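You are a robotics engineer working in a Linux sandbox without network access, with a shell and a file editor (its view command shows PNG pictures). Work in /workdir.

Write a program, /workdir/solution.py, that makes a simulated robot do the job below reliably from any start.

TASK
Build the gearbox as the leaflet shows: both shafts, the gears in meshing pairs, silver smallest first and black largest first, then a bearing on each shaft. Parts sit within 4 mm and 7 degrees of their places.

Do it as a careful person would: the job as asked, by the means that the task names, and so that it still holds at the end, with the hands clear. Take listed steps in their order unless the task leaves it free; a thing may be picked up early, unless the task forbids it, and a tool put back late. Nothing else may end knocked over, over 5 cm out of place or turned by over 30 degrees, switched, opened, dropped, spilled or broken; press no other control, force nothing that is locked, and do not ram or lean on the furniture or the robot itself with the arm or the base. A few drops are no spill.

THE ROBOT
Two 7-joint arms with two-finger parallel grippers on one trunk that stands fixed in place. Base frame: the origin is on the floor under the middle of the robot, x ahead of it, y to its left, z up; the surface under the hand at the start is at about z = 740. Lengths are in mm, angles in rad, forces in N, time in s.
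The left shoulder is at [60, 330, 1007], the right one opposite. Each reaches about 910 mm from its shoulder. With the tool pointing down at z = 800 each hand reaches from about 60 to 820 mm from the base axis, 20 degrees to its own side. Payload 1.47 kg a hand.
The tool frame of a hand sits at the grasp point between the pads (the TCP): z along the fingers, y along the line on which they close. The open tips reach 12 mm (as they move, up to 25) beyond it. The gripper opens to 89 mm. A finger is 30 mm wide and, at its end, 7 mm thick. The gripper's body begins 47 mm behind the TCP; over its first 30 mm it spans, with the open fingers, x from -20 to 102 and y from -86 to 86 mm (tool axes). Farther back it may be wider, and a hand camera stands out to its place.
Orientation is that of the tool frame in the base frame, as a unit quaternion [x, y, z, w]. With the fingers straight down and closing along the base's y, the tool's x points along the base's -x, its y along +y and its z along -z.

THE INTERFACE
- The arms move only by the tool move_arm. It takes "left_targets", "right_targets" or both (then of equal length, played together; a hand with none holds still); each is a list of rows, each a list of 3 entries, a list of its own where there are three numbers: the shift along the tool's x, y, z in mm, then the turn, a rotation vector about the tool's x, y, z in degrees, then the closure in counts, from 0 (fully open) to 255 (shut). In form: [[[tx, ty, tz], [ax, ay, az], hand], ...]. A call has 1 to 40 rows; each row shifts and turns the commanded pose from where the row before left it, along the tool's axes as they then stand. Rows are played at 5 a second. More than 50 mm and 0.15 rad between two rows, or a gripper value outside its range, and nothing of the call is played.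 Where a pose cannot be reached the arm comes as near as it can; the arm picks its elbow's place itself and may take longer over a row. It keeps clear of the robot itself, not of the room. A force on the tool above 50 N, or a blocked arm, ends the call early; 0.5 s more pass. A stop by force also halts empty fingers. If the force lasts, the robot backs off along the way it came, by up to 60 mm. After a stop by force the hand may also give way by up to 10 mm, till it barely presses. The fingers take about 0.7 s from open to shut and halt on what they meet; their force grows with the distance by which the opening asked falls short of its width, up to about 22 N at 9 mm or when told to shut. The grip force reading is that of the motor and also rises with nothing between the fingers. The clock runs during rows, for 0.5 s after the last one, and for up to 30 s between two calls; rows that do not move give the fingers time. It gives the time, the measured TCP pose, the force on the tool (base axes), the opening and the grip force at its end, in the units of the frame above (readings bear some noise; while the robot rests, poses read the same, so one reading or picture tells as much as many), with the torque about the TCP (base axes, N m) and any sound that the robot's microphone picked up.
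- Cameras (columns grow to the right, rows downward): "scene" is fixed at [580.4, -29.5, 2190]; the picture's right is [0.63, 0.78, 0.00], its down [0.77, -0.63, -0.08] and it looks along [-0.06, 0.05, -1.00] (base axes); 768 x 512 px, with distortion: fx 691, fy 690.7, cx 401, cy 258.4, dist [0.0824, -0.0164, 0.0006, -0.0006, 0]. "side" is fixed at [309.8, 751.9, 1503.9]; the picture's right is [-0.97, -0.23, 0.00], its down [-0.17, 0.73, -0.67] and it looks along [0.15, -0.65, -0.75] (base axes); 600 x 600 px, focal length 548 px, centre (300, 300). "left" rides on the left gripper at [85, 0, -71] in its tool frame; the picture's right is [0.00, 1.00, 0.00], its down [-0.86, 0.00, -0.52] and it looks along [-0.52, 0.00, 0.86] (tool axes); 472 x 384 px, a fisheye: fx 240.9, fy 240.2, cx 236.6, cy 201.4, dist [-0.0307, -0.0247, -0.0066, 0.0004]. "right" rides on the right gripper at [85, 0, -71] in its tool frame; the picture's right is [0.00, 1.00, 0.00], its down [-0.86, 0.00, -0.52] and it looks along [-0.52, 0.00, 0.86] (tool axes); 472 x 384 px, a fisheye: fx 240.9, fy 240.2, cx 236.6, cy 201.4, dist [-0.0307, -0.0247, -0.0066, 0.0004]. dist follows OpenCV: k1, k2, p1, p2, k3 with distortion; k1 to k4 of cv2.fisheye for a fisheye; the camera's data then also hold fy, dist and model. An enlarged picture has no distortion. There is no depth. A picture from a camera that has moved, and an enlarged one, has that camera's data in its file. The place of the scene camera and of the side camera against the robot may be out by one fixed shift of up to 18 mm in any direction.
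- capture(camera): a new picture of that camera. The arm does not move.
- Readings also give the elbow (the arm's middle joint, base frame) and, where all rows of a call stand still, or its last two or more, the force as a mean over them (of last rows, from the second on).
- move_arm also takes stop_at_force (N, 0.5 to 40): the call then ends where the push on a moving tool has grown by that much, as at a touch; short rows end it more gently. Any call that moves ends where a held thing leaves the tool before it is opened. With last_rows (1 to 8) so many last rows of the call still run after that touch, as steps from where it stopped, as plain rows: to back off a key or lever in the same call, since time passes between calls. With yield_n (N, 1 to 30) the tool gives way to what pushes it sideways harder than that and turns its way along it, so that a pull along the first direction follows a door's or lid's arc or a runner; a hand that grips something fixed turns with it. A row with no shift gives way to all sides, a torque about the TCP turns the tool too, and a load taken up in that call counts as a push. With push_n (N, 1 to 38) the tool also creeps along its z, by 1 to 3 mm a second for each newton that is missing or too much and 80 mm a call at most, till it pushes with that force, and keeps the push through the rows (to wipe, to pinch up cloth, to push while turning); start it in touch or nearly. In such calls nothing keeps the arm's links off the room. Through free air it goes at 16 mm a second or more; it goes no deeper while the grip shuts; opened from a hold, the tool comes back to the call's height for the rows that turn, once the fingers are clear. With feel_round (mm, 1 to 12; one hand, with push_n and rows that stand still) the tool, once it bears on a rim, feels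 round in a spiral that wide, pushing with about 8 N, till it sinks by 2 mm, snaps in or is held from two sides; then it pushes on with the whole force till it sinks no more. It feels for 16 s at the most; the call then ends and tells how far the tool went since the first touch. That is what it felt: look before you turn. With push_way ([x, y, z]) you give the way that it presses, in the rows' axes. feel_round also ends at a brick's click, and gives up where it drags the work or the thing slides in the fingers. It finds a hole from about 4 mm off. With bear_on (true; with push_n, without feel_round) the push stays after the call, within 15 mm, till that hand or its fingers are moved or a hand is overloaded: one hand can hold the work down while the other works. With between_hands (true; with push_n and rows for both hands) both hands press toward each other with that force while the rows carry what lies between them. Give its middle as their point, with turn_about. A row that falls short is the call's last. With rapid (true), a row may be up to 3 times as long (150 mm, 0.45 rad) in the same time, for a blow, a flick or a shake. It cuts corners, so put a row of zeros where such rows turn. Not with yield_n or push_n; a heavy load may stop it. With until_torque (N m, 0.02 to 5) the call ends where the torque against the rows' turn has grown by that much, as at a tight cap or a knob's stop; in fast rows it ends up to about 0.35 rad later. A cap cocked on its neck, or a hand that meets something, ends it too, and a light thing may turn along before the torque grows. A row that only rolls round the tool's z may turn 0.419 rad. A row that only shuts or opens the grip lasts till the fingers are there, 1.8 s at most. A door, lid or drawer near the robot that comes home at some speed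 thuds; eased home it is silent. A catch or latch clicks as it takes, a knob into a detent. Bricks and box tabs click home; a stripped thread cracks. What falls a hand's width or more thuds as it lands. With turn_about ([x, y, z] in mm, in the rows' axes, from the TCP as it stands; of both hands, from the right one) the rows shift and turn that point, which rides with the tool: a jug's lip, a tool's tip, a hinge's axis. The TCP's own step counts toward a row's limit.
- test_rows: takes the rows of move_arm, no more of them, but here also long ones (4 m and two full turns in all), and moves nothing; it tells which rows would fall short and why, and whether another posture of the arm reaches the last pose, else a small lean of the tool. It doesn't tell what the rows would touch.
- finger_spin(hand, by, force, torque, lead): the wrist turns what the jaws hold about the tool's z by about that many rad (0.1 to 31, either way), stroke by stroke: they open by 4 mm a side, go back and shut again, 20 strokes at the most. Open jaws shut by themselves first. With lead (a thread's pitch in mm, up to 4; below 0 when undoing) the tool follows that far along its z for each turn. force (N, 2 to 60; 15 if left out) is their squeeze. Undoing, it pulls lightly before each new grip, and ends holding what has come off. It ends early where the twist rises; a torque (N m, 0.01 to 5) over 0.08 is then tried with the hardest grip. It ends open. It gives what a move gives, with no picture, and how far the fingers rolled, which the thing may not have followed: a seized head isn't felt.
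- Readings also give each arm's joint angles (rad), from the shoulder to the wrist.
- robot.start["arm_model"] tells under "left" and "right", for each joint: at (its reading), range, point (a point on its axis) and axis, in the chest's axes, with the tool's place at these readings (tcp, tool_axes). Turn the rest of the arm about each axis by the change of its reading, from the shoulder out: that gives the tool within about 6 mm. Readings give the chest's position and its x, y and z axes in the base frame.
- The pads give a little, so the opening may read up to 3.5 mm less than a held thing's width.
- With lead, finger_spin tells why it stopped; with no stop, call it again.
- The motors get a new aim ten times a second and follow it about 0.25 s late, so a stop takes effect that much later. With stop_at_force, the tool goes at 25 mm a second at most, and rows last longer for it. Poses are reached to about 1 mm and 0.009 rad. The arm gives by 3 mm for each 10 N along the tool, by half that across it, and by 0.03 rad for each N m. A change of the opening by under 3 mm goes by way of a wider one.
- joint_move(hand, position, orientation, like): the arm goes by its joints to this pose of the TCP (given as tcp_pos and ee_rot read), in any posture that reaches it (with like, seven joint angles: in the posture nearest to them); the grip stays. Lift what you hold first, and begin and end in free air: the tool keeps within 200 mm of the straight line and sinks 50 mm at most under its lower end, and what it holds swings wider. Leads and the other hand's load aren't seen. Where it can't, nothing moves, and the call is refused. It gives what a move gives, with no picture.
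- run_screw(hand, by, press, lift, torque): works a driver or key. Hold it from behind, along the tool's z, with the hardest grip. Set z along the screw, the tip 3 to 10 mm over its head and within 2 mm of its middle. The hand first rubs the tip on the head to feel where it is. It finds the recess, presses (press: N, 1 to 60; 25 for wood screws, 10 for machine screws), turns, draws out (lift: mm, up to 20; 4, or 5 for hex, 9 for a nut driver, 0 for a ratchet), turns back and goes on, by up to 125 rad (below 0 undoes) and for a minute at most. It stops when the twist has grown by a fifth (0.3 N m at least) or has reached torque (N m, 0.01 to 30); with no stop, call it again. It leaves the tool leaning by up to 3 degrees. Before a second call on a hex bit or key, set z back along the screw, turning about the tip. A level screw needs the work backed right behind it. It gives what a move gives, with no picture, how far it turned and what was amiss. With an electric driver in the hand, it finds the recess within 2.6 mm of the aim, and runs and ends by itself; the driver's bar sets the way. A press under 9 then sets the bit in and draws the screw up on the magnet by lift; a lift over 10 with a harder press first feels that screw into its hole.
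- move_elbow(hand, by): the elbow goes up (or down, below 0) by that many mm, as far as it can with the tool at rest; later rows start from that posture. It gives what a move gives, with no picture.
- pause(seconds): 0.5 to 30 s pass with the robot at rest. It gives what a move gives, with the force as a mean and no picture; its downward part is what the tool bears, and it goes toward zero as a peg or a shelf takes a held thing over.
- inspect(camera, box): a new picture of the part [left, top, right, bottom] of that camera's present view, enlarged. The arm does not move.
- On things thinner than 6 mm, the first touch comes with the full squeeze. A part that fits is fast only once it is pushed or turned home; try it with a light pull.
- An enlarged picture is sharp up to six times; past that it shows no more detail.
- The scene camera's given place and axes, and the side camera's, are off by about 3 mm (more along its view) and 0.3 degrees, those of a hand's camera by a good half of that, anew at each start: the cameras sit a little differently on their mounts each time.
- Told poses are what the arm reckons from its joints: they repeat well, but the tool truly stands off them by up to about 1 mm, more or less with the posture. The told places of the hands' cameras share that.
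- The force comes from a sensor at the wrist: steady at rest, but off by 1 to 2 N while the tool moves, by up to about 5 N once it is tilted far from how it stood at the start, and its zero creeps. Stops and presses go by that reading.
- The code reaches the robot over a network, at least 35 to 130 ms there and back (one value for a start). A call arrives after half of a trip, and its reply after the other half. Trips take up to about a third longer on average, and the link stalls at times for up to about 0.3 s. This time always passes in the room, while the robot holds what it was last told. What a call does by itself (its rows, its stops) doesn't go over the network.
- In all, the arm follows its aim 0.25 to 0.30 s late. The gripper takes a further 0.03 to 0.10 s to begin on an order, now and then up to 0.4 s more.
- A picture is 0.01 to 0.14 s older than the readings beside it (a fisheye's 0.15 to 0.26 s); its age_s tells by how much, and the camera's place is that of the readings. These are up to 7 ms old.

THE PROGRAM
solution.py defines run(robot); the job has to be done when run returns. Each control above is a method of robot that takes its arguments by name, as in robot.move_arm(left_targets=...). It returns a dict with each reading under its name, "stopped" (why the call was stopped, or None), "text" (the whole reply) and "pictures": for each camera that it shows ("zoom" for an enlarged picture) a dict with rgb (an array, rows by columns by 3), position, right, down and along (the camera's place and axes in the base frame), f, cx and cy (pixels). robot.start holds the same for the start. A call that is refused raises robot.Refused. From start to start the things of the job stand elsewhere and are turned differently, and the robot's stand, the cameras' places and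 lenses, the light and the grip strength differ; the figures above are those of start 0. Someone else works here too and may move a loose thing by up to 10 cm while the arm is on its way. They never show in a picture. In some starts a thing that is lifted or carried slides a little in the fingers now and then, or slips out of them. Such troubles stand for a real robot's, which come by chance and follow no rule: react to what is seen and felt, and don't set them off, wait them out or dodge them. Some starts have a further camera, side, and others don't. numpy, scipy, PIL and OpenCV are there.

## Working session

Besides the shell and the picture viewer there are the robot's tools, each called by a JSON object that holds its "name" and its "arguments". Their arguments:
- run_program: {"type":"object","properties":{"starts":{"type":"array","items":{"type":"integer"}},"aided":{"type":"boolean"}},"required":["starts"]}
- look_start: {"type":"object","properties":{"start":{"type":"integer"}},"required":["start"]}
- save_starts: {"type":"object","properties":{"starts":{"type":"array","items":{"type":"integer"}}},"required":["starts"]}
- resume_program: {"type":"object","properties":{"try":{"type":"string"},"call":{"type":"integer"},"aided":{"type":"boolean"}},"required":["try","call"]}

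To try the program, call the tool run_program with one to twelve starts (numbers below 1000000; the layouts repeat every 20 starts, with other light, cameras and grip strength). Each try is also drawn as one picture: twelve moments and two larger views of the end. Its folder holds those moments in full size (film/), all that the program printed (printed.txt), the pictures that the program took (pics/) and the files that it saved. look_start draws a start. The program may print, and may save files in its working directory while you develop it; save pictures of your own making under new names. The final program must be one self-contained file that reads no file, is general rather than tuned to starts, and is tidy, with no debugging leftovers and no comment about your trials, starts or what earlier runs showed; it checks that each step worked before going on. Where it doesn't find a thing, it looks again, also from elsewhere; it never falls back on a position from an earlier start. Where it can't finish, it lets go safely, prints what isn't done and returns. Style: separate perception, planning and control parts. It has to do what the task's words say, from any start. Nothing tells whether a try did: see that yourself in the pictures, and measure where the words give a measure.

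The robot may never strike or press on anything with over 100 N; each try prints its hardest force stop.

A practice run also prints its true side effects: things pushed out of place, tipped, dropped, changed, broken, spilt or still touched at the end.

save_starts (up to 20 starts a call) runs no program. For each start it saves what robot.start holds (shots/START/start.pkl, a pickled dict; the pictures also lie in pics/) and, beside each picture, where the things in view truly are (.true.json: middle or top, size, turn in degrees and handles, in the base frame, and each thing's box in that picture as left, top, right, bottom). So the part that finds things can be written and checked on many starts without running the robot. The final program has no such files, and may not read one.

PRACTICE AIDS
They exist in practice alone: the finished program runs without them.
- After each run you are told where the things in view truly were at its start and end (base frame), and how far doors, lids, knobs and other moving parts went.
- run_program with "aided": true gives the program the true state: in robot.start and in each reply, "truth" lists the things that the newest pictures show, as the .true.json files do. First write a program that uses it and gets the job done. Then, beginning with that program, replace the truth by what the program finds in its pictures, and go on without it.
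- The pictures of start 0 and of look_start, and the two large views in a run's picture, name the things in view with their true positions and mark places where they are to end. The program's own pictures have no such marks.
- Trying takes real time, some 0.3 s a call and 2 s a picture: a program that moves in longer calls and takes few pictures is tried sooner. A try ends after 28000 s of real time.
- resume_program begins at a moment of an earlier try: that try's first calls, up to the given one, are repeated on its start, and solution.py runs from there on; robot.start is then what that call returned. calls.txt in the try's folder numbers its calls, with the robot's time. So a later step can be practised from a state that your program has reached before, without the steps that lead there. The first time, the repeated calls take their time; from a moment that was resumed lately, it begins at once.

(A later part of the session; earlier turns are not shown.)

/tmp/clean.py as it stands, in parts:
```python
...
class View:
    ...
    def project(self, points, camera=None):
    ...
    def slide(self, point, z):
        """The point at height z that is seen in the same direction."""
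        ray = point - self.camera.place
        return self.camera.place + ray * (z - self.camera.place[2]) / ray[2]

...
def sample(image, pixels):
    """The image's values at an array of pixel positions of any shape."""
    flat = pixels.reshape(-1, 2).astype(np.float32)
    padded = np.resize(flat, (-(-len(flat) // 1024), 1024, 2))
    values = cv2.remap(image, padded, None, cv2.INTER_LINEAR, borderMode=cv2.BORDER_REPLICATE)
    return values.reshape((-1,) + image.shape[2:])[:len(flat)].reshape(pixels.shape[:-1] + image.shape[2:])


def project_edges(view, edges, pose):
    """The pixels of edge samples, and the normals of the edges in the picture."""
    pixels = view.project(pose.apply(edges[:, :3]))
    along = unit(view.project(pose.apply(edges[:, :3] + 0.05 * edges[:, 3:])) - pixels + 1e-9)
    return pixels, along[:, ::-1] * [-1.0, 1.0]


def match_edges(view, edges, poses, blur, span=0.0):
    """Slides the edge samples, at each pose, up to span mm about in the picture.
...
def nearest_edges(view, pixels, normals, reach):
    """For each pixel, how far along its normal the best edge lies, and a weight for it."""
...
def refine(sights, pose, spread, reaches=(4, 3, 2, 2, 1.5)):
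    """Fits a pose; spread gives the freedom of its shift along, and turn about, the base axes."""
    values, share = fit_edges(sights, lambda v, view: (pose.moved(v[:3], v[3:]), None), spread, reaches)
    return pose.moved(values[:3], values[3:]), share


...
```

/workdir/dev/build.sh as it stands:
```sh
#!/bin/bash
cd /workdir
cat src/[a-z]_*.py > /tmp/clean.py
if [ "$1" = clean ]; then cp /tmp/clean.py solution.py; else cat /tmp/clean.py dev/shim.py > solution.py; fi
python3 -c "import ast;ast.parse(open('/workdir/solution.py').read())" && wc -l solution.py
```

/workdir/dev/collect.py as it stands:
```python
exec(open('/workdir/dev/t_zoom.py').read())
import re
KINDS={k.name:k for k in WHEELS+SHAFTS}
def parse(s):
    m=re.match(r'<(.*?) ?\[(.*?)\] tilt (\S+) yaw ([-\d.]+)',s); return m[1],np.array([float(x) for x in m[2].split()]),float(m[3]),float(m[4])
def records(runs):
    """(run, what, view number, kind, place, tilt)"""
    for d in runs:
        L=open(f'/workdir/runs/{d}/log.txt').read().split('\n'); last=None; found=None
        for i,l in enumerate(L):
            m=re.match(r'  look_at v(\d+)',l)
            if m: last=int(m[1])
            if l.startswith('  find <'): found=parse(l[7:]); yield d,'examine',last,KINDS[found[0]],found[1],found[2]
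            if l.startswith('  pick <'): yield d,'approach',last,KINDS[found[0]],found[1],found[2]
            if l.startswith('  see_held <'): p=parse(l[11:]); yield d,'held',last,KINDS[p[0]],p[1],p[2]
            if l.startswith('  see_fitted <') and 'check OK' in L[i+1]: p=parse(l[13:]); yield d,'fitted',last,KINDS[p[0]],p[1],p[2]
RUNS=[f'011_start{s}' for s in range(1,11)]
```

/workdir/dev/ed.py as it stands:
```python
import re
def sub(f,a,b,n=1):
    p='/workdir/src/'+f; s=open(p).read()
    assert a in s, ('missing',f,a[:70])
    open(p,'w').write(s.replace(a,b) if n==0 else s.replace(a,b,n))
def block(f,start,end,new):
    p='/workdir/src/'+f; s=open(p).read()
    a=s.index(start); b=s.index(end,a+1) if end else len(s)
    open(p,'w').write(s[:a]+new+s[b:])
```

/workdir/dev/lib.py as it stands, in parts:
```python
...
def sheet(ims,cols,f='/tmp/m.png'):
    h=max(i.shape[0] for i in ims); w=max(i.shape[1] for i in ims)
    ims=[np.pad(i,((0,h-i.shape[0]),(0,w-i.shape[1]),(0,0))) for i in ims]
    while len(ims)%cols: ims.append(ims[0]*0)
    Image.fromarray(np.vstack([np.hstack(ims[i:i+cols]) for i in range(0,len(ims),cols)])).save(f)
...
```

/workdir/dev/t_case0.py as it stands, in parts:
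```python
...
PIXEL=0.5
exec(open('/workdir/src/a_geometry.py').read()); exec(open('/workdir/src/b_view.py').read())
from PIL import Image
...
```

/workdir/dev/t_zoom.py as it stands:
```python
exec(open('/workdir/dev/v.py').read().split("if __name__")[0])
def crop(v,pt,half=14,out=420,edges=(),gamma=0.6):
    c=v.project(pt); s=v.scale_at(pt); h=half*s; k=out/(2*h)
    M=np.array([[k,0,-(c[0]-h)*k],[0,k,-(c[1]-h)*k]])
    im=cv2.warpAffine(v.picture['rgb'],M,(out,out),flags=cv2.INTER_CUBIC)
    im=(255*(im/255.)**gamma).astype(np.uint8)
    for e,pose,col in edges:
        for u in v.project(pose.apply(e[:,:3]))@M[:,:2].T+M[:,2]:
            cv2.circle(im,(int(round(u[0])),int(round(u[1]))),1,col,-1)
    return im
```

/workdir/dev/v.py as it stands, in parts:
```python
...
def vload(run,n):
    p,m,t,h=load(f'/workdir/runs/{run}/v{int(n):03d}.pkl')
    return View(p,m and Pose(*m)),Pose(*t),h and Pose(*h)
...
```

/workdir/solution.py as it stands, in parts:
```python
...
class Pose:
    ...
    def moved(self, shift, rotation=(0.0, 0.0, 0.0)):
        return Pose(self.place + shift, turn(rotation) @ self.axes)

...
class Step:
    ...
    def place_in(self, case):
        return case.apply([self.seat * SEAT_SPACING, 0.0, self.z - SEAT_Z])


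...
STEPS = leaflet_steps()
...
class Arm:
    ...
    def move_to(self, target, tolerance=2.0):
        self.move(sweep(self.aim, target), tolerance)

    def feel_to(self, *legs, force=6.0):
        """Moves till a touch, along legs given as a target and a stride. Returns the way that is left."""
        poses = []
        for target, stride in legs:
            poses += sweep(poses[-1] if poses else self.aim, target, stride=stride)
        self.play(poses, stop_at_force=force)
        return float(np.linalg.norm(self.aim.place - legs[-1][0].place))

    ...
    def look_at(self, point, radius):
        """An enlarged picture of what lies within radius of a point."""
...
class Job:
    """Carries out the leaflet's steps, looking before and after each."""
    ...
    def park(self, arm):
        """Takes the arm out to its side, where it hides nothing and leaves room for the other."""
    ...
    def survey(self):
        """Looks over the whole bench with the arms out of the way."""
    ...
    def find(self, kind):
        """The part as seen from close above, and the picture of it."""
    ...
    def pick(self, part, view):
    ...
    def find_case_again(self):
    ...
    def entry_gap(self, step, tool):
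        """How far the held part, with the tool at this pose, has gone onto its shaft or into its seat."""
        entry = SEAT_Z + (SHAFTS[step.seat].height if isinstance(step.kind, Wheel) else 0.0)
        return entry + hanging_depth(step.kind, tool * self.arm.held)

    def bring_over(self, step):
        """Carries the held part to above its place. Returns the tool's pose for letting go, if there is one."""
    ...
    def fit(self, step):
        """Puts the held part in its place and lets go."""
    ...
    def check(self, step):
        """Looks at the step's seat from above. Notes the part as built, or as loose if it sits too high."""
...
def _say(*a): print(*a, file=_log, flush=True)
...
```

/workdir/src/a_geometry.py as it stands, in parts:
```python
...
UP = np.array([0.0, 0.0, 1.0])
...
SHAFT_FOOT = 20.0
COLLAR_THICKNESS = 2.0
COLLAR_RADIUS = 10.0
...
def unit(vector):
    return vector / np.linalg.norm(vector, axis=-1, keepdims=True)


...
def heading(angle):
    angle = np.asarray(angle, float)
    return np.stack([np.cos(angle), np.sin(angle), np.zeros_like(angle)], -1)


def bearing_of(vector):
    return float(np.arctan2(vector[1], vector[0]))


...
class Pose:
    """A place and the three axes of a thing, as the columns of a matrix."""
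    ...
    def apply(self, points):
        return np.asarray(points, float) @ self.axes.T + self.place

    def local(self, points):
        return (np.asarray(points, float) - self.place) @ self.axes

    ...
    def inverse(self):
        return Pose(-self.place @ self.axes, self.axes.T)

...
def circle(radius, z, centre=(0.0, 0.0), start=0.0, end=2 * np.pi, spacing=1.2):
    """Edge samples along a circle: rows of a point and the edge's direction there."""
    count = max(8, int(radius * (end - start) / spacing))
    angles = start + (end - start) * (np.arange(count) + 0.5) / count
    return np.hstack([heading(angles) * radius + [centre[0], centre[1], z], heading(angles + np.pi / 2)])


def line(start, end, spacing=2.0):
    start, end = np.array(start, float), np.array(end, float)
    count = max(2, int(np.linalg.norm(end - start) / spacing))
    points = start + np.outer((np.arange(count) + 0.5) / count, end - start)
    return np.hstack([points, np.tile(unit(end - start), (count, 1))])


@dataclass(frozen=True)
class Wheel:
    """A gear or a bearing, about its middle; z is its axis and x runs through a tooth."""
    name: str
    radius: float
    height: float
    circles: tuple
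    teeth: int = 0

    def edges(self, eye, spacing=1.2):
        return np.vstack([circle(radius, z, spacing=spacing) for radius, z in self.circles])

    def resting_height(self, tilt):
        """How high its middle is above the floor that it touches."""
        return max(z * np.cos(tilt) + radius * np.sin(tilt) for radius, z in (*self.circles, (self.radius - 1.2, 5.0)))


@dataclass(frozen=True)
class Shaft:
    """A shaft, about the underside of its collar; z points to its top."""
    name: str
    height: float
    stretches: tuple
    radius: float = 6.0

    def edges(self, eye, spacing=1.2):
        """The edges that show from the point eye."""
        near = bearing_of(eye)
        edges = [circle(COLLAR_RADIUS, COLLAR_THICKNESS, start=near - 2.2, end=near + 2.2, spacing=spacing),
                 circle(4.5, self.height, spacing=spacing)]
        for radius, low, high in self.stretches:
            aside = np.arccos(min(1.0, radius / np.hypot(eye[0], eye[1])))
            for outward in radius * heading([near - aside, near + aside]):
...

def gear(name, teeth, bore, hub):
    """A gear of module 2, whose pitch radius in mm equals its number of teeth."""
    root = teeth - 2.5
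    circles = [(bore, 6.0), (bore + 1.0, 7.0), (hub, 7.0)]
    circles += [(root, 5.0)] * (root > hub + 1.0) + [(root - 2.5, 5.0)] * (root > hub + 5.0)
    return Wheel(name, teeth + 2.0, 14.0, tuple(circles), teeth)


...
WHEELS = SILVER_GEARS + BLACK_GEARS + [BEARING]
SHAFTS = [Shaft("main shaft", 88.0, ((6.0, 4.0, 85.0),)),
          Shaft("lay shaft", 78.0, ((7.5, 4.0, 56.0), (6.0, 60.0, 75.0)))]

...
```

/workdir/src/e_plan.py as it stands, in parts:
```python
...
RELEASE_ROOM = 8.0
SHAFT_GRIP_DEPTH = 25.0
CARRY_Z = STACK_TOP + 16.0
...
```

View /tmp/m.png

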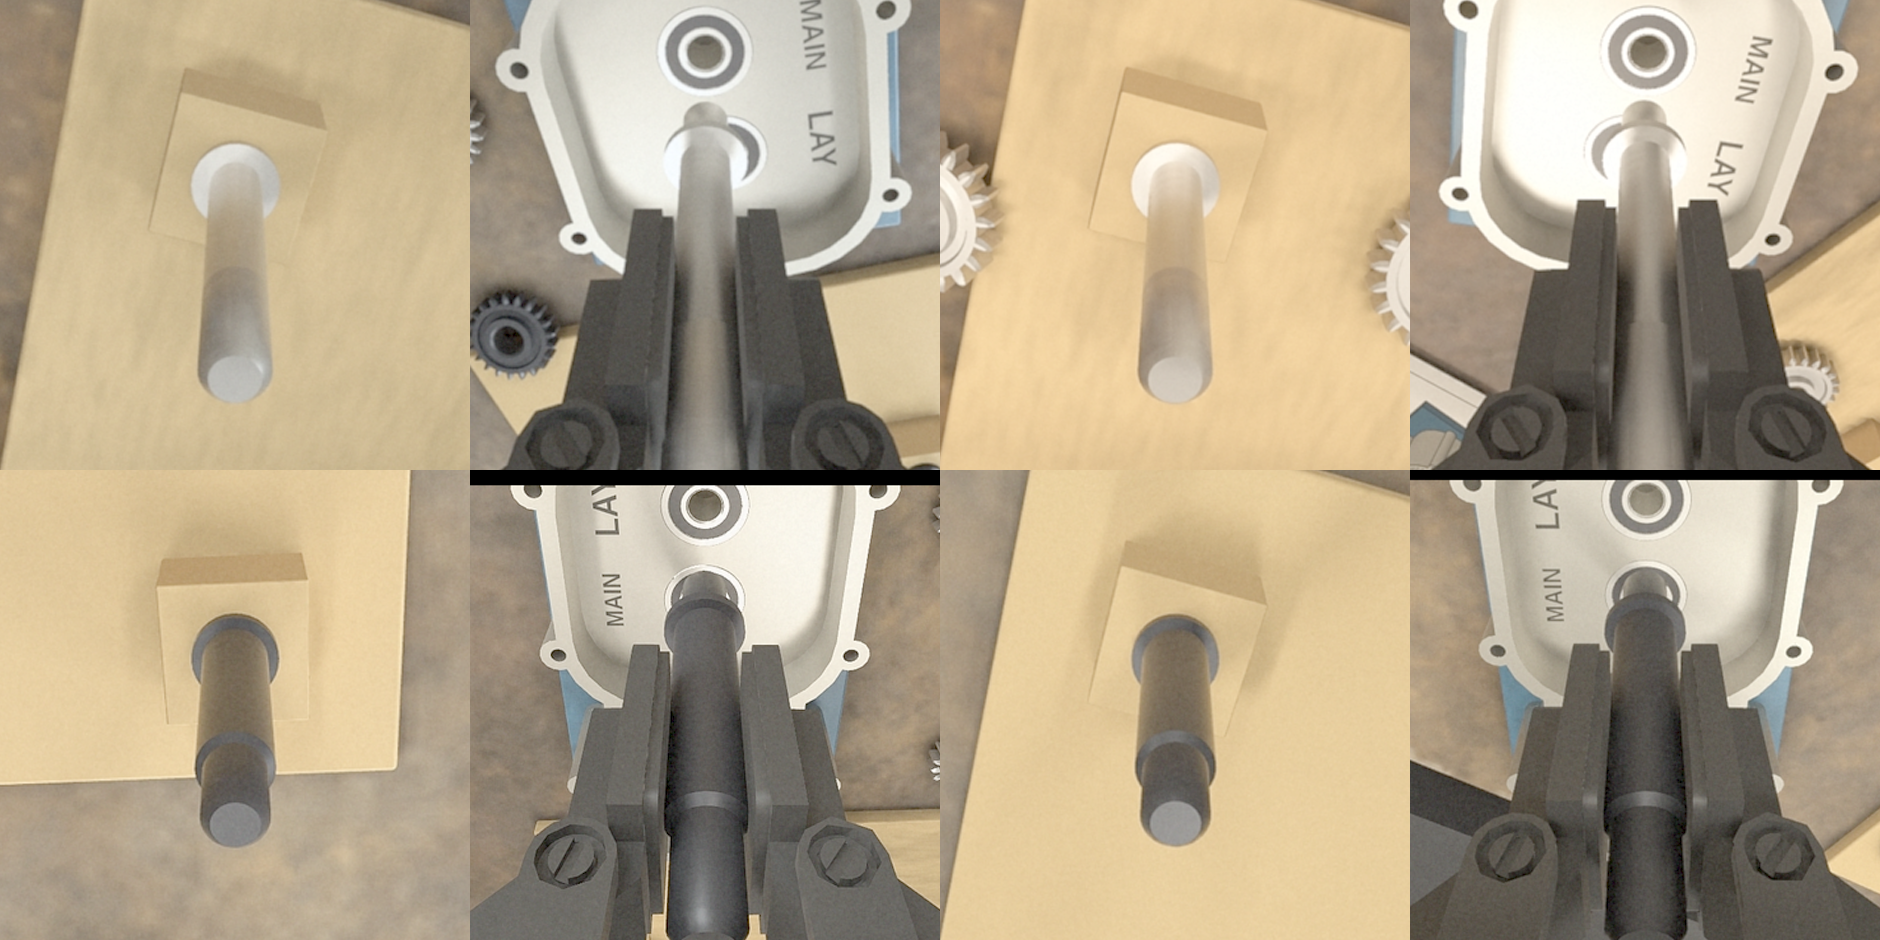

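```bash
cd /workdir; cat > /tmp/t.py <<'EOF'
exec(open('/workdir/dev/collect.py').read())
from scipy.optimize import least_squares
def groups(k,eye):
    near=bearing_of(eye); H=k.height; r=6 if H>80 else 7.5
    g={'cb':(10,0,1.0),'ct':(10,2,1.0),'base':(r,2,1.0),'topn':(4.2,H,1.0),'topf':(-4.2,H,1.0)}
    if H<80: g.update({'so':(7.5,57.5,1.0),'si':(6,59,1.0)})
    return g
rows={0:[],1:[]}
for d,what,n,kind,p,tilt in records(RUNS):
    if kind in SHAFTS and what in('approach','held') and tilt<7 and d[9:] in('1','2','3','5','7','10'):
        v,t,h=vload(d,n)
        pose=Pose(p) if what=='approach' else t*h
        if what=='held' and abs(h.place[0])>1: continue
        eye=pose.local(v.camera.place); u=unit(eye*[1,1,0]); w=np.cross(UP,u)
        # strip in the plane through the axis: rows = angle about the camera
        zs=np.arange(-34,kind.height+22,0.125); ys=np.arange(-12,12,0.125)
        P=zs[:,None,None]*UP+ys[None,:,None]*w
        im=sample(v.rgb,v.project(pose.apply(P)))
        im=(255*(im.clip(0,255)/255)**0.55).astype(np.uint8)
        D=np.hypot(eye[0],eye[1])
        for name,(r,z,_) in groups(kind,eye).items():
            z0=eye[2]+(z-eye[2])*D/(D-r); i=int((z0+34)*8)
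            if 0<=i<len(im): im[i,80:90]=(255,0,0); im[i,102:112]=(255,0,0)
        rows[SHAFTS.index(kind)].append(im)
sheet(rows[1][:10],10)
EOF
python3 /tmp/t.py
```

```text
(no output)
```

View /tmp/m.png

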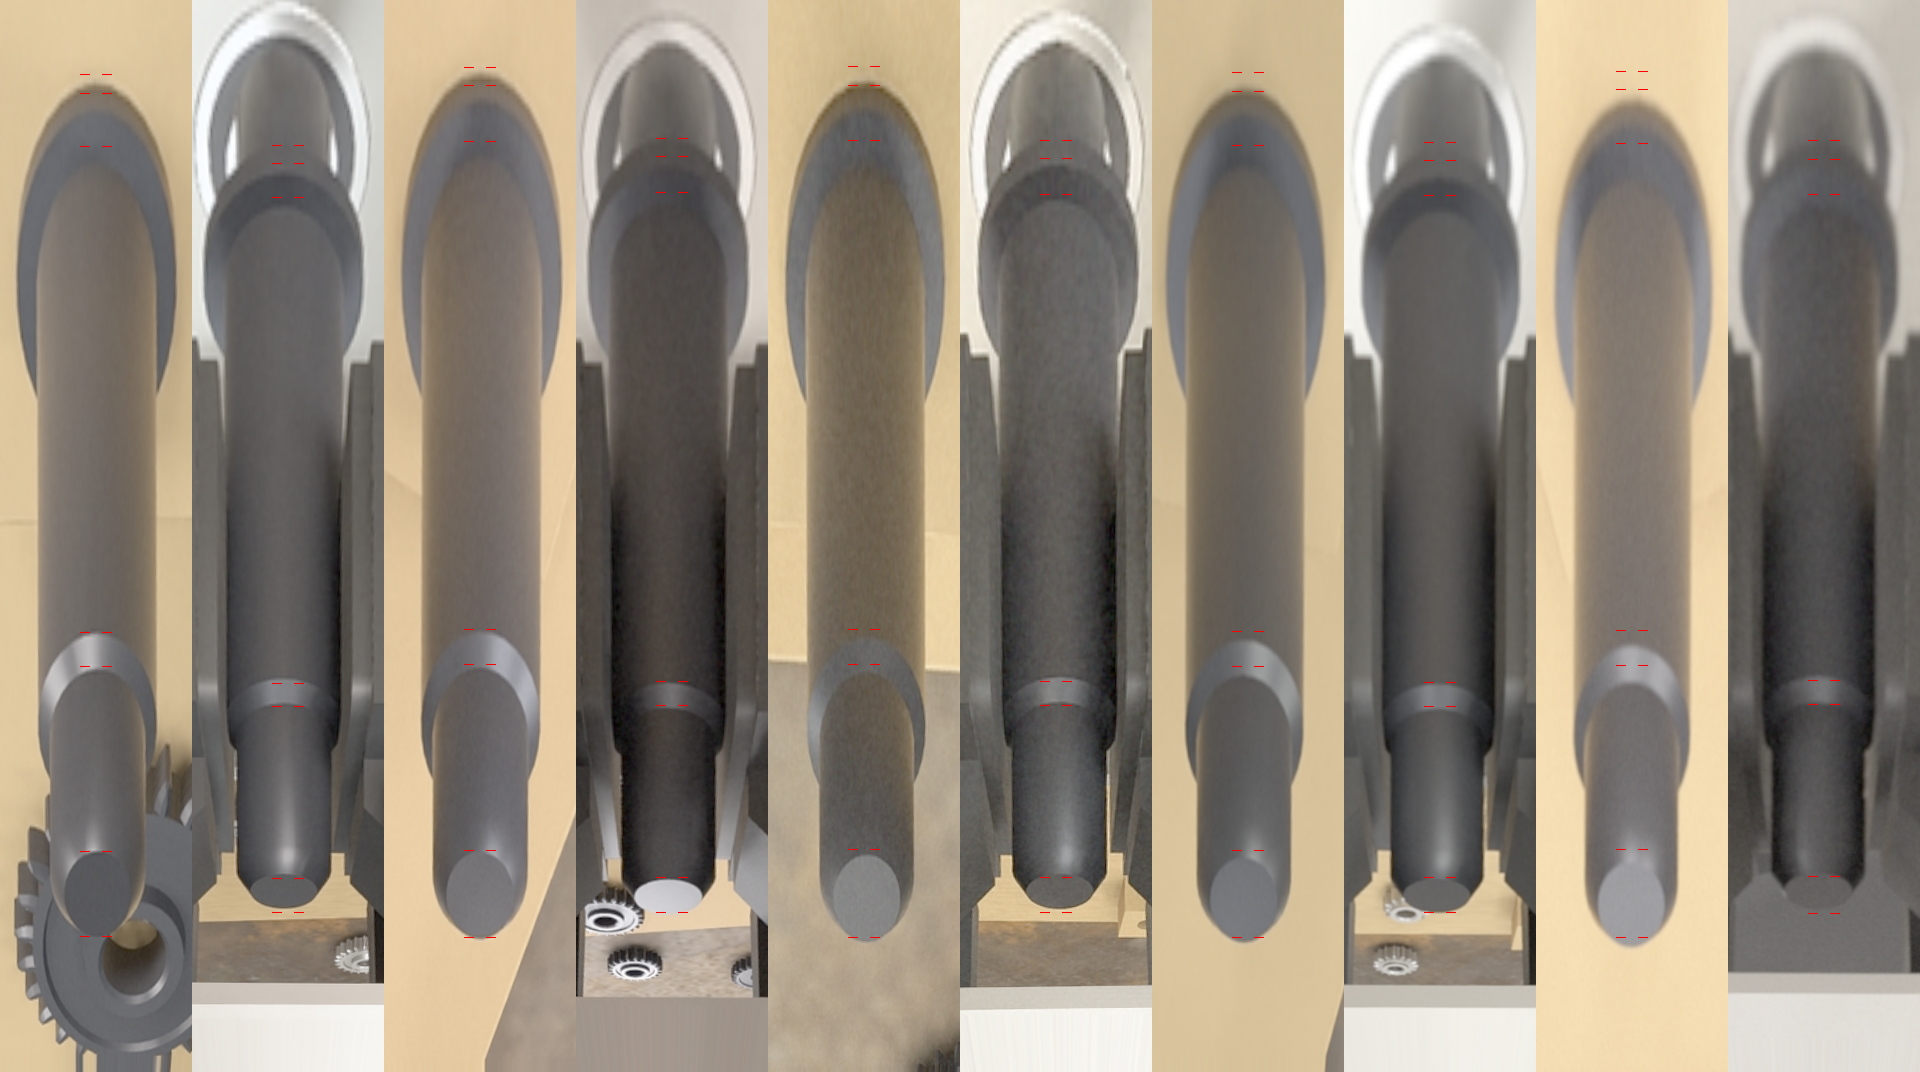

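```bash
cd /workdir; cp -r src /tmp/src_011; cp -r src dev/src_011; python3 - <<'EOF'
import sys; sys.path.insert(0,'dev')
from ed import *
block('a_geometry.py','@dataclass(frozen=True)\nclass Shaft','def gear(','''@dataclass(frozen=True)
class Shaft:
    """A shaft, about the underside of its collar; z points to its top. Its outline is a list of radius and z."""
    name: str
    black: bool
    outline: tuple
    radius: float = 6.0

    @property
    def height(self):
        return self.outline[-1][1]

    def radius_at(self, z):
        radii, heights = np.transpose(self.outline)
        return np.interp(z, heights + 1e-6 * np.arange(len(heights)), radii, left=0.0, right=0.0)

    def edges(self, eye, spacing=1.2):
        """The edges that show from the point eye. From above, the foot is taken to be in a socket."""
        near, distance = bearing_of(eye), np.hypot(eye[0], eye[1])
        outline = [corner for corner in self.outline if corner[1] >= 0.0 or eye[2] < distance]
        edges = [circle(radius, z, spacing=spacing) for radius, z in outline if z != self.height - SHAFT_CHAMFER]
        for (radius, low), (upper_radius, high) in zip(outline, outline[1:]):
            if radius == upper_radius and high - low > 10.0:
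                aside = np.arccos(min(1.0, radius / distance))
                for outward in radius * heading([near - aside, near + aside]):
                    edges.append(line(outward + low * UP, outward + high * UP, 3.0 * spacing))
        edges = np.vstack(edges)
        rays = edges[:, None, :3] + unit(eye - edges[:, None, :3]) * np.arange(1.0, 80.0, 1.5)[:, None]
        return edges[np.all(np.hypot(rays[..., 0], rays[..., 1]) > self.radius_at(rays[..., 2]) - 0.1, axis=1)]


''')
sub('a_geometry.py','''SHAFTS = [Shaft("main shaft", 88.0, ((6.0, 4.0, 85.0),)),
          Shaft("lay shaft", 78.0, ((7.5, 4.0, 56.0), (6.0, 60.0, 75.0)))]''','''FOOT = ((4.8, -SHAFT_FOOT), (6.0, 1.5 - SHAFT_FOOT), (6.0, 0.0), (COLLAR_RADIUS, 0.0), (COLLAR_RADIUS, COLLAR_THICKNESS))
SHAFTS = [Shaft("main shaft", False, (*FOOT, (6.0, 3.0), (6.0, 85.0), (4.2, 88.0))),
          Shaft("lay shaft", True, (*FOOT, (7.5, 3.0), (7.5, 57.5), (6.0, 59.0), (6.0, 75.0), (4.2, 78.0)))]''')
sub('a_geometry.py','COLLAR_THICKNESS = 2.0','SHAFT_CHAMFER = 3.0\nCOLLAR_THICKNESS = 3.0')
EOF
cat > /tmp/t.py <<'EOF'
exec(open('/workdir/dev/collect.py').read())
import collections
res=collections.defaultdict(list); prev={}
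for d,what,n,kind,p,tilt in records(RUNS):
    if kind in SHAFTS and tilt<7 and not(d=='011_start9' and kind is SHAFTS[1] and what=='held'):
        v,t,h=vload(d,n)
        pose=Pose(p) if what!='held' else t*h
        e=kind.edges(pose.local(v.camera.place))
        sc,pose=match_edges(v,e,[pose],0.25,3.0)[0]
        if what!='held': pose=Pose(v.slide(pose.place,771. if what!='fitted' else 776.))
        free,share=refine([(v,e)],pose,[3,3,3,1e-6,1e-6,1e-6],(2,2,1.5,1.5,1.5))
        fix,_=refine([(v,e)],pose,[3,3,1e-6,1e-6,1e-6,1e-6],(2,2,1.5,1.5,1.5))
        if what=='examine': prev['ex']=fix.place
        if what=='approach': prev['ap']=fix.place; prev['old']=p
        extra=''
        if what=='approach': extra='ap-ex %s'%(t.axes.T@(fix.place-prev['ex']))
        if what=='held': extra='in tool %s  old %s'%((t.inverse()*free).place,h.place)
        print(d[9:],kind.name[:4],what,'sc %.2f %.2f'%(sc,share),'dz %.2f'%(free.place[2]-fix.place[2]),extra)
        px,nm=project_edges(v,e,free); off,w=nearest_edges(v,px,nm,1.5)
        r=np.hypot(e[:,0],e[:,1]); up=v.project(free.apply(e[:,:3]+[0,0,.1]))-px; dz=(up*nm).sum(1)/.1
        out=v.project(free.apply(e[:,:3]+.1*e[:,:3]*[1,1,0]/r[:,None]))-px; dr=(out*nm).sum(1)/.1
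        for i in range(len(e)):
            if w[i]>.3: res[kind.name,round(r[i],1),'line' if abs(e[i,5])>.9 else round(e[i,2],1)].append((dr[i],dz[i],off[i],w[i]))
for k,a in res.items():
    a=np.array(a); W=a[:,3]
    for _ in range(5):
        x=np.linalg.solve((a[:,:2].T*W)@a[:,:2]+1*np.eye(2),(a[:,:2].T*W)@a[:,2]); W=a[:,3]/(1+((a[:,2]-a[:,:2]@x)/.5)**2)
    print(k,len(a),'dr,dz',x)
EOF
python3 /tmp/t.py > /tmp/o.txt; grep -v "examine\|fitted" /tmp/o.txt; grep "examine" /tmp/o.txt | awk '{printf "%s ",$8}'; echo; grep "fitted" /tmp/o.txt | awk '{printf "%s ",$8}'
```

```text
1 main approach sc 0.81 0.76 dz 0.30 ap-ex [-0.17 -0.49  0.  ]
1 main held sc 0.69 0.73 dz 0.12 in tool [ 0.37  0.53 62.58]  old [ 0.26  0.   62.7 ]
1 main held sc 0.64 0.65 dz -0.02 in tool [-0.91  0.83 64.59]  old [-1.7   0.6  64.15]
1 lay  approach sc 0.89 0.86 dz -1.14 ap-ex [ 0.16 -0.01 -0.  ]
1 lay  held sc 0.55 0.67 dz -0.66 in tool [-0.24  0.59 53.25]  old [ 0.29  0.   52.4 ]
2 main approach sc 0.75 0.64 dz -0.15 ap-ex [ 0.09 -0.31  0.  ]
2 main held sc 0.60 0.64 dz -0.35 in tool [-0.77  0.17 63.05]  old [-0.31  0.   62.9 ]
2 lay  approach sc 0.89 0.83 dz -0.21 ap-ex [ 0.26 -0.13  0.  ]
2 lay  held sc 0.62 0.62 dz 0.32 in tool [ 0.48  0.53 52.88]  old [ 0.29  0.   53.2 ]
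3 main approach sc 0.85 0.82 dz 0.01 ap-ex [ 0.01  0.   -0.  ]
3 main held sc 0.69 0.63 dz 0.24 in tool [ 1.17  0.59 63.64]  old [ 0.89  0.   63.7 ]
3 lay  approach sc 0.87 0.81 dz -0.57 ap-ex [ 0.01 -0.1  -0.  ]
3 lay  held sc 0.56 0.68 dz -0.46 in tool [-0.51 -0.25 53.65]  old [-0.3  0.  53. ]
4 main approach sc 0.76 0.77 dz -0.84 ap-ex [-0.06  0.66 -0.  ]
4 main held sc 0.63 0.70 dz -0.47 in tool [-0.44  0.57 64.08]  old [-0.8  0.  63.2]
4 lay  approach sc 0.82 0.86 dz -2.94 ap-ex [ 0.58 -0.23 -0.  ]
4 lay  held sc 0.40 0.44 dz -0.83 in tool [-0.9  -0.48 53.15]  old [-0.05  0.   52.5 ]
5 main approach sc 0.78 0.71 dz -0.03 ap-ex [-0.1   0.21  0.  ]
5 main held sc 0.63 0.74 dz -0.15 in tool [-0.12  0.56 62.96]  old [-0.36  0.   62.4 ]
5 main held sc 0.64 0.72 dz 0.46 in tool [-0.67  0.24 62.96]  old [-1.11  0.56 63.62]
5 lay  approach sc 0.88 0.77 dz -0.16 ap-ex [0.1  0.46 0.  ]
5 lay  held sc 0.64 0.56 dz -0.50 in tool [-1.01 -0.06 52.11]  old [-0.29  0.   51.8 ]
5 lay  held sc 0.62 0.57 dz 1.15 in tool [-0.72  0.07 51.99]  old [-2.07  0.06 52.77]
6 main approach sc 0.80 0.77 dz -0.99 ap-ex [-0.14  0.25  0.  ]
6 main held sc 0.59 0.66 dz -0.16 in tool [-0.05  0.   62.95]  old [-0.35  0.   62.2 ]
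6 lay  approach sc 0.92 0.84 dz -0.83 ap-ex [-0.07 -0.05  0.  ]
6 lay  held sc 0.56 0.60 dz -0.23 in tool [-0.27  1.3  53.33]  old [-0.11  0.   52.9 ]
7 main approach sc 0.81 0.69 dz -0.14 ap-ex [-0.26  0.42 -0.  ]
7 main held sc 0.54 0.63 dz -0.29 in tool [-0.37  0.1  63.29]  old [-0.54  0.   62.6 ]
7 lay  approach sc 0.88 0.73 dz -0.33 ap-ex [-0.79 -0.06  0.  ]
7 lay  held sc 0.49 0.58 dz -0.35 in tool [-0.06  0.66 52.82]  old [ 0.3  0.  52.1]
8 main approach sc 0.76 0.73 dz -0.68 ap-ex [ 0.05 -0.29  0.  ]
8 main held sc 0.50 0.58 dz -0.07 in tool [ 1.41  0.63 63.49]  old [ 0.59  0.   62.8 ]
8 main held sc 0.56 0.61 dz 0.31 in tool [ 0.12 -0.22 65.42]  old [-0.88  0.78 65.3 ]
9 main approach sc 0.78 0.80 dz -0.29 ap-ex [-0.24 -0.31  0.  ]
9 main held sc 0.64 0.61 dz 0.26 in tool [ 0.34  0.28 62.54]  old [-0.22  0.   62.6 ]
9 main held sc 0.51 0.53 dz 0.07 in tool [ 0.49  0.5  63.55]  old [-0.5   0.32 63.04]
9 lay  approach sc 0.90 0.87 dz -0.83 ap-ex [ 1.26  0.26 -0.  ]
10 main approach sc 0.80 0.81 dz -0.71 ap-ex [ 0.09  0.07 -0.  ]
10 main held sc 0.56 0.69 dz -0.34 in tool [ 0.38  0.94 62.44]  old [ 0.66  0.   62.1 ]
10 main held sc 0.60 0.65 dz 0.62 in tool [ 0.43  0.54 63.01]  old [-0.6   1.   63.24]
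10 lay  approach sc 0.91 0.88 dz -0.46 ap-ex [ 0.15 -0.51 -0.  ]
10 lay  held sc 0.58 0.68 dz -0.97 in tool [-0.76  0.37 52.9 ]  old [ 0.44  0.   52.3 ]
('main shaft', np.float64(10.0), np.float64(0.0)) 955 dr,dz [-0.07 -0.34]
('main shaft', np.float64(10.0), np.float64(3.0)) 1688 dr,dz [0.   0.02]
('main shaft', np.float64(6.0), np.float64(3.0)) 553 dr,dz [-0.07 -0.07]
('main shaft', np.float64(4.2), np.float64(88.0)) 817 dr,dz [0.01 0.  ]
('main shaft', np.float64(6.0), 'line') 1847 dr,dz [-0.06  0.  ]
('lay shaft', np.float64(10.0), np.float64(0.0)) 856 dr,dz [-0.01 -0.05]
('lay shaft', np.float64(10.0), np.float64(3.0)) 940 dr,dz [0.04 0.04]
('lay shaft', np.float64(7.5), np.float64(3.0)) 622 dr,dz [-0.02  0.14]
('lay shaft', np.float64(7.5), np.float64(57.5)) 784 dr,dz [-0.02 -0.08]
('lay shaft', np.float64(6.0), np.float64(59.0)) 445 dr,dz [0.06 0.1 ]
('lay shaft', np.float64(4.2), np.float64(78.0)) 610 dr,dz [0.02 0.02]
('lay shaft', np.float64(7.5), 'line') 958 dr,dz [-0.06 -0.  ]
('lay shaft', np.float64(6.0), 'line') 257 dr,dz [-0.  0.]
0.14 -1.31 -0.72 -0.49 -0.07 -0.60 -0.94 -1.87 0.32 0.37 -0.91 -0.75 0.17 -0.06 -0.46 0.13 -1.06 -1.05 -0.65 
-0.39 -0.98 -0.70 0.67 0.06 -0.55 -0.92 -2.14 0.01 -0.83 -0.34 -0.56 0.12 -0.74 -0.98 
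```

```bash
cd /workdir; python3 - <<'EOF'
import sys; sys.path.insert(0,'dev')
from ed import *
sub('e_plan.py','SHAFT_GRIP_DEPTH = 25.0','SHAFT_GRIP_DEPTH = 32.0')
EOF
cat > dev/e7.py <<'EOF'

def run(robot):
    job = Job(robot)
    for arm in (job.left, job.right): job.park(arm)
    job.survey()
    for step in STEPS[:2]:
        job.pick(*job.find(step.kind)); arm = job.arm
        job.bring_over(step); job.find_case_again()
        def measure():
            kind = arm.load; view = arm.look_at((arm.pose * arm.held).apply([0, 0, kind.height / 2]), 55)
            pose = arm.pose * arm.held; e = kind.edges(pose.local(view.camera.place))
            free = refine([(view, e)], pose, [3, 3, 3, .05, .05, 1e-6], (3, 2, 2, 1.5, 1.5))[0]
            fro = refine([(view, e)], pose, [3, 3, 3, 1e-6, 1e-6, 1e-6], (3, 2, 2, 1.5, 1.5))[0]
            return arm.pose.inverse() * fro, arm.pose.inverse() * free
        arm.held = measure()[0]
        goal = job.bring_over(step); engaged = job.entry_gap(step, goal)
        for force in (6.0, 14.0):
          for ax in (1, 0):
            for off in (0.0, 1.0, -1.0, 1.5, -1.5, 2.0, -2.0, 2.5, -2.5) if ax else (1.0, -1.0, 1.5, -1.5, 2.0, -2.0, 2.5, -2.5):
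                if force == 6.0 and not ax: continue
                g = goal.moved(off * goal.axes[:, ax])
                arm.move_to(g.moved((engaged + 8) * UP), tolerance=3); arm.move_to(g.moved((engaged + 3) * UP), tolerance=3)
                fro, free = measure()
                foot = (arm.pose * fro).apply([0, 0, -20]); rel = goal.axes.T @ (foot - step.place_in(job.bench.case))
                footf = goal.axes.T @ ((arm.pose * free).apply([0, 0, -20]) - step.place_in(job.bench.case))
                left = arm.feel_to((g.moved((engaged - 7) * UP), 1.5), force=force)
                _say('PROBE', step.seat, force, 'xy'[ax], off, 'foot', rel, 'free', footf[0].round(2), 'sank %.1f' % (engaged - 7 + left and 7 - left), 'F', np.round(goal.axes.T @ arm.reading[arm.side + '_ft_force'], 1), 'held', fro.place)
        arm.move_to(goal.moved((engaged + 8) * UP))
        job.fit(step); job.check(step)
EOF
dev/build.sh; cat dev/e7.py >> solution.py
```

```text
1579 solution.py
```

{"name": "run_program", "arguments": {"starts": [3,5,8], "aided": true}}

```text
start 3: the program crashed; ended at 73 s after 48 calls; force stops 0; side effects: gb main is still touched; picture: runs/012_start3/film.png
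truly, at the start (base frame, mm): crankcase half middle [413.0, 58.0, 768.0], turned -93.0 degrees; main shaft middle [478.0, 337.0, 805.0], turned -90.0 degrees; smallest silver gear middle [318.0, 395.0, 747.0], turned 143.0 degrees; small silver gear middle [277.0, 163.0, 747.0], turned -13.0 degrees; large silver gear middle [294.0, 17.0, 747.0], turned -98.0 degrees; largest silver gear middle [324.0, 316.0, 756.0], turned -174.0 degrees; ball bearing middle [538.0, -21.0, 745.0], turned -24.0 degrees; lay shaft middle [474.0, -229.0, 800.0], turned -87.0 degrees; largest black gear middle [336.0, -225.0, 756.0], turned 146.0 degrees; large black gear middle [441.0, -368.0, 747.0], turned 107.0 degrees; small black gear middle [284.0, -98.0, 752.0], turned 13.0 degrees; smallest black gear middle [326.0, -331.0, 747.0], turned -172.0 degrees; ball bearing middle [616.0, -339.0, 745.0], turned 55.0 degrees; lay shaft board middle [384.0, -191.0, 755.0], turned -87.0 degrees; big screwdriver middle [606.0, -461.0, 753.0], turned 33.0 degrees; oily cotton waste middle [667.0, -234.0, 756.0]
truly, at the end (base frame, mm): crankcase half middle [413.0, 58.0, 768.0], turned -93.0 degrees; main shaft middle [412.0, 35.0, 810.0], turned -23.0 degrees; smallest silver gear middle [318.0, 395.0, 747.0], turned 143.0 degrees; small silver gear middle [277.0, 163.0, 747.0], turned -13.0 degrees; large silver gear middle [294.0, 17.0, 747.0], turned -98.0 degrees; largest silver gear middle [324.0, 316.0, 756.0], turned -174.0 degrees; ball bearing middle [538.0, -21.0, 745.0], turned -24.0 degrees; lay shaft middle [474.0, -229.0, 800.0], turned -87.0 degrees; largest black gear middle [336.0, -225.0, 756.0], turned 146.0 degrees; large black gear middle [441.0, -368.0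, 747.0], turned 107.0 degrees; small black gear middle [284.0, -98.0, 752.0], turned 13.0 degrees; smallest black gear middle [326.0, -331.0, 747.0], turned -172.0 degrees; ball bearing middle [616.0, -339.0, 745.0], turned 55.0 degrees; lay shaft board middle [384.0, -191.0, 755.0], turned -87.0 degrees; main shaft board middle [389.0, 295.0, 755.0], turned -90.0 degrees; gearbox leaflet middle [688.0, 191.0, 873.0], turned -94.0 degrees
Traceback (most recent call last):
  File "solution.py", line 1601, in run
    arm.move_to(g.moved((engaged + 8) * UP), tolerance=3); arm.move_to(g.moved((engaged + 3) * UP), tolerance=3)
                                                           ~~~~~~~~~~~^^^^^^^^^^^^^^^^^^^^^^^^^^^^^^^^^^^^^^^^^^
  File "solution.py", line 1058, in move_to
    self.move(sweep(self.aim, target), tolerance)
    ~~~~~~~~~^^^^^^^^^^^^^^^^^^^^^^^^^^^^^^^^^^^^
  File "solution.py", line 1055, in move
    raise Setback(f"the {self.side} arm fell {miss:.0f} mm short")
<run_path>.Setback: the left arm fell 3 mm short

start 5: the program ran to its end; ended at 335 s after 305 calls; force stops 0; side effects: none; picture: runs/012_start5/film.png
truly, at the start (base frame, mm): crankcase half middle [410.0, -10.0, 768.0], turned -90.0 degrees; main shaft middle [478.0, 287.0, 805.0], turned -90.0 degrees; smallest silver gear middle [391.0, 273.0, 756.0], turned -151.0 degrees; small silver gear middle [378.0, 379.0, 747.0], turned -67.0 degrees; large silver gear middle [250.0, 98.0, 747.0], turned 3.0 degrees; largest silver gear middle [282.0, 344.0, 751.0], turned 81.0 degrees; ball bearing middle [554.0, 109.0, 745.0], turned 15.0 degrees; lay shaft middle [472.0, -297.0, 800.0], turned -91.0 degrees; largest black gear middle [400.0, -301.0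, 756.0], turned -101.0 degrees; large black gear middle [291.0, -43.0, 747.0], turned 33.0 degrees; small black gear middle [412.0, -410.0, 747.0], turned -61.0 degrees; smallest black gear middle [233.0, -303.0, 747.0], turned -65.0 degrees; ball bearing middle [581.0, -178.0, 745.0], turned 166.0 degrees; main shaft board middle [390.0, 245.0, 755.0], turned -90.0 degrees; lay shaft board middle [385.0, -254.0, 755.0], turned -91.0 degrees; gearbox leaflet middle [695.0, 124.0, 873.0], turned -91.0 degrees
truly, at the end (base frame, mm): crankcase half middle [410.0, -10.0, 768.0], turned -90.0 degrees; main shaft middle [410.0, -32.0, 810.0], turned -20.0 degrees; smallest silver gear middle [390.0, 273.0, 756.0], turned -151.0 degrees; small silver gear middle [378.0, 379.0, 747.0], turned -67.0 degrees; large silver gear middle [250.0, 98.0, 747.0], turned 3.0 degrees; largest silver gear middle [282.0, 344.0, 750.0], turned 81.0 degrees; ball bearing middle [554.0, 109.0, 745.0], turned 15.0 degrees; lay shaft middle [410.0, -72.0, 805.0], turned -72.0 degrees; largest black gear middle [400.0, -301.0, 756.0], turned -101.0 degrees; large black gear middle [291.0, -43.0, 747.0], turned 33.0 degrees; small black gear middle [412.0, -410.0, 747.0], turned -61.0 degrees; smallest black gear middle [233.0, -303.0, 747.0], turned -65.0 degrees; ball bearing middle [581.0, -178.0, 745.0], turned 166.0 degrees; lay shaft board middle [385.0, -254.0, 755.0], turned -91.0 degrees; fallen leaf middle [320.0, 580.0, 742.0], turned 153.0 degrees; fallen leaf middle [255.0, 492.0, 742.0], turned -125.0 degrees

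start 8: the program crashed; ended at 170 s after 148 calls; force stops 0; side effects: gb main is still touched; picture: runs/012_start8/film.png
truly, at the start (base frame, mm): crankcase half middle [436.0, -174.0, 768.0], turned -100.0 degrees; main shaft middle [528.0, 137.0, 805.0], turned -90.0 degrees; smallest silver gear middle [293.0, -20.0, 747.0], turned -29.0 degrees; small silver gear middle [419.0, 2.0, 753.0], turned -115.0 degrees; large silver gear middle [339.0, 266.0, 747.0], turned 90.0 degrees; largest silver gear middle [498.0, 13.0, 756.0], turned -156.0 degrees; ball bearing middle [566.0, 5.0, 751.0], turned 145.0 degrees; lay shaft middle [528.0, -457.0, 800.0], turned -90.0 degrees; largest black gear middle [417.0, -596.0, 747.0], turned 56.0 degrees; large black gear middle [385.0, -491.0, 756.0], turned 52.0 degrees; small black gear middle [473.0, -467.0, 756.0], turned 93.0 degrees; smallest black gear middle [305.0, -541.0, 747.0], turned -158.0 degrees; ball bearing middle [581.0, -497.0, 750.0], turned -20.0 degrees; main shaft board middle [440.0, 95.0, 755.0], turned -90.0 degrees; lay shaft board middle [440.0, -415.0, 755.0], turned -90.0 degrees; gearbox leaflet middle [752.0, -32.0, 873.0], turned -85.0 degrees
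truly, at the end (base frame, mm): crankcase half middle [436.0, -174.0, 768.0], turned -100.0 degrees; main shaft middle [432.0, -195.0, 881.0], turned -30.0 degrees; smallest silver gear middle [293.0, -20.0, 747.0], turned -29.0 degrees; small silver gear middle [419.0, 2.0, 753.0], turned -114.0 degrees; large silver gear middle [339.0, 266.0, 747.0], turned 90.0 degrees; largest silver gear middle [498.0, 13.0, 756.0], turned -155.0 degrees; ball bearing middle [566.0, 5.0, 751.0], turned 145.0 degrees; lay shaft middle [528.0, -457.0, 800.0], turned -90.0 degrees; largest black gear middle [417.0, -596.0, 747.0], turned 56.0 degrees; large black gear middle [385.0, -491.0, 756.0], turned 52.0 degrees; small black gear middle [473.0, -467.0, 756.0], turned 93.0 degrees; smallest black gear middle [305.0, -541.0, 747.0], turned -158.0 degrees; ball bearing middle [581.0, -497.0, 750.0], turned -20.0 degrees; lay shaft board middle [440.0, -415.0, 755.0], turned -90.0 degrees; main shaft board middle [440.0, 95.0, 755.0], turned -90.0 degrees; gearbox leaflet middle [752.0, -32.0, 873.0], turned -85.0 degrees
Traceback (most recent call last):
  File "solution.py", line 1608, in run
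    job.fit(step); job.check(step)
    ~~~~~~~^^^^^^
  File "solution.py", line 1427, in fit
    raise Setback(f"the {step.kind.name} sits badly in the fingers")
<run_path>.Setback: the main shaft sits badly in the fingers
```

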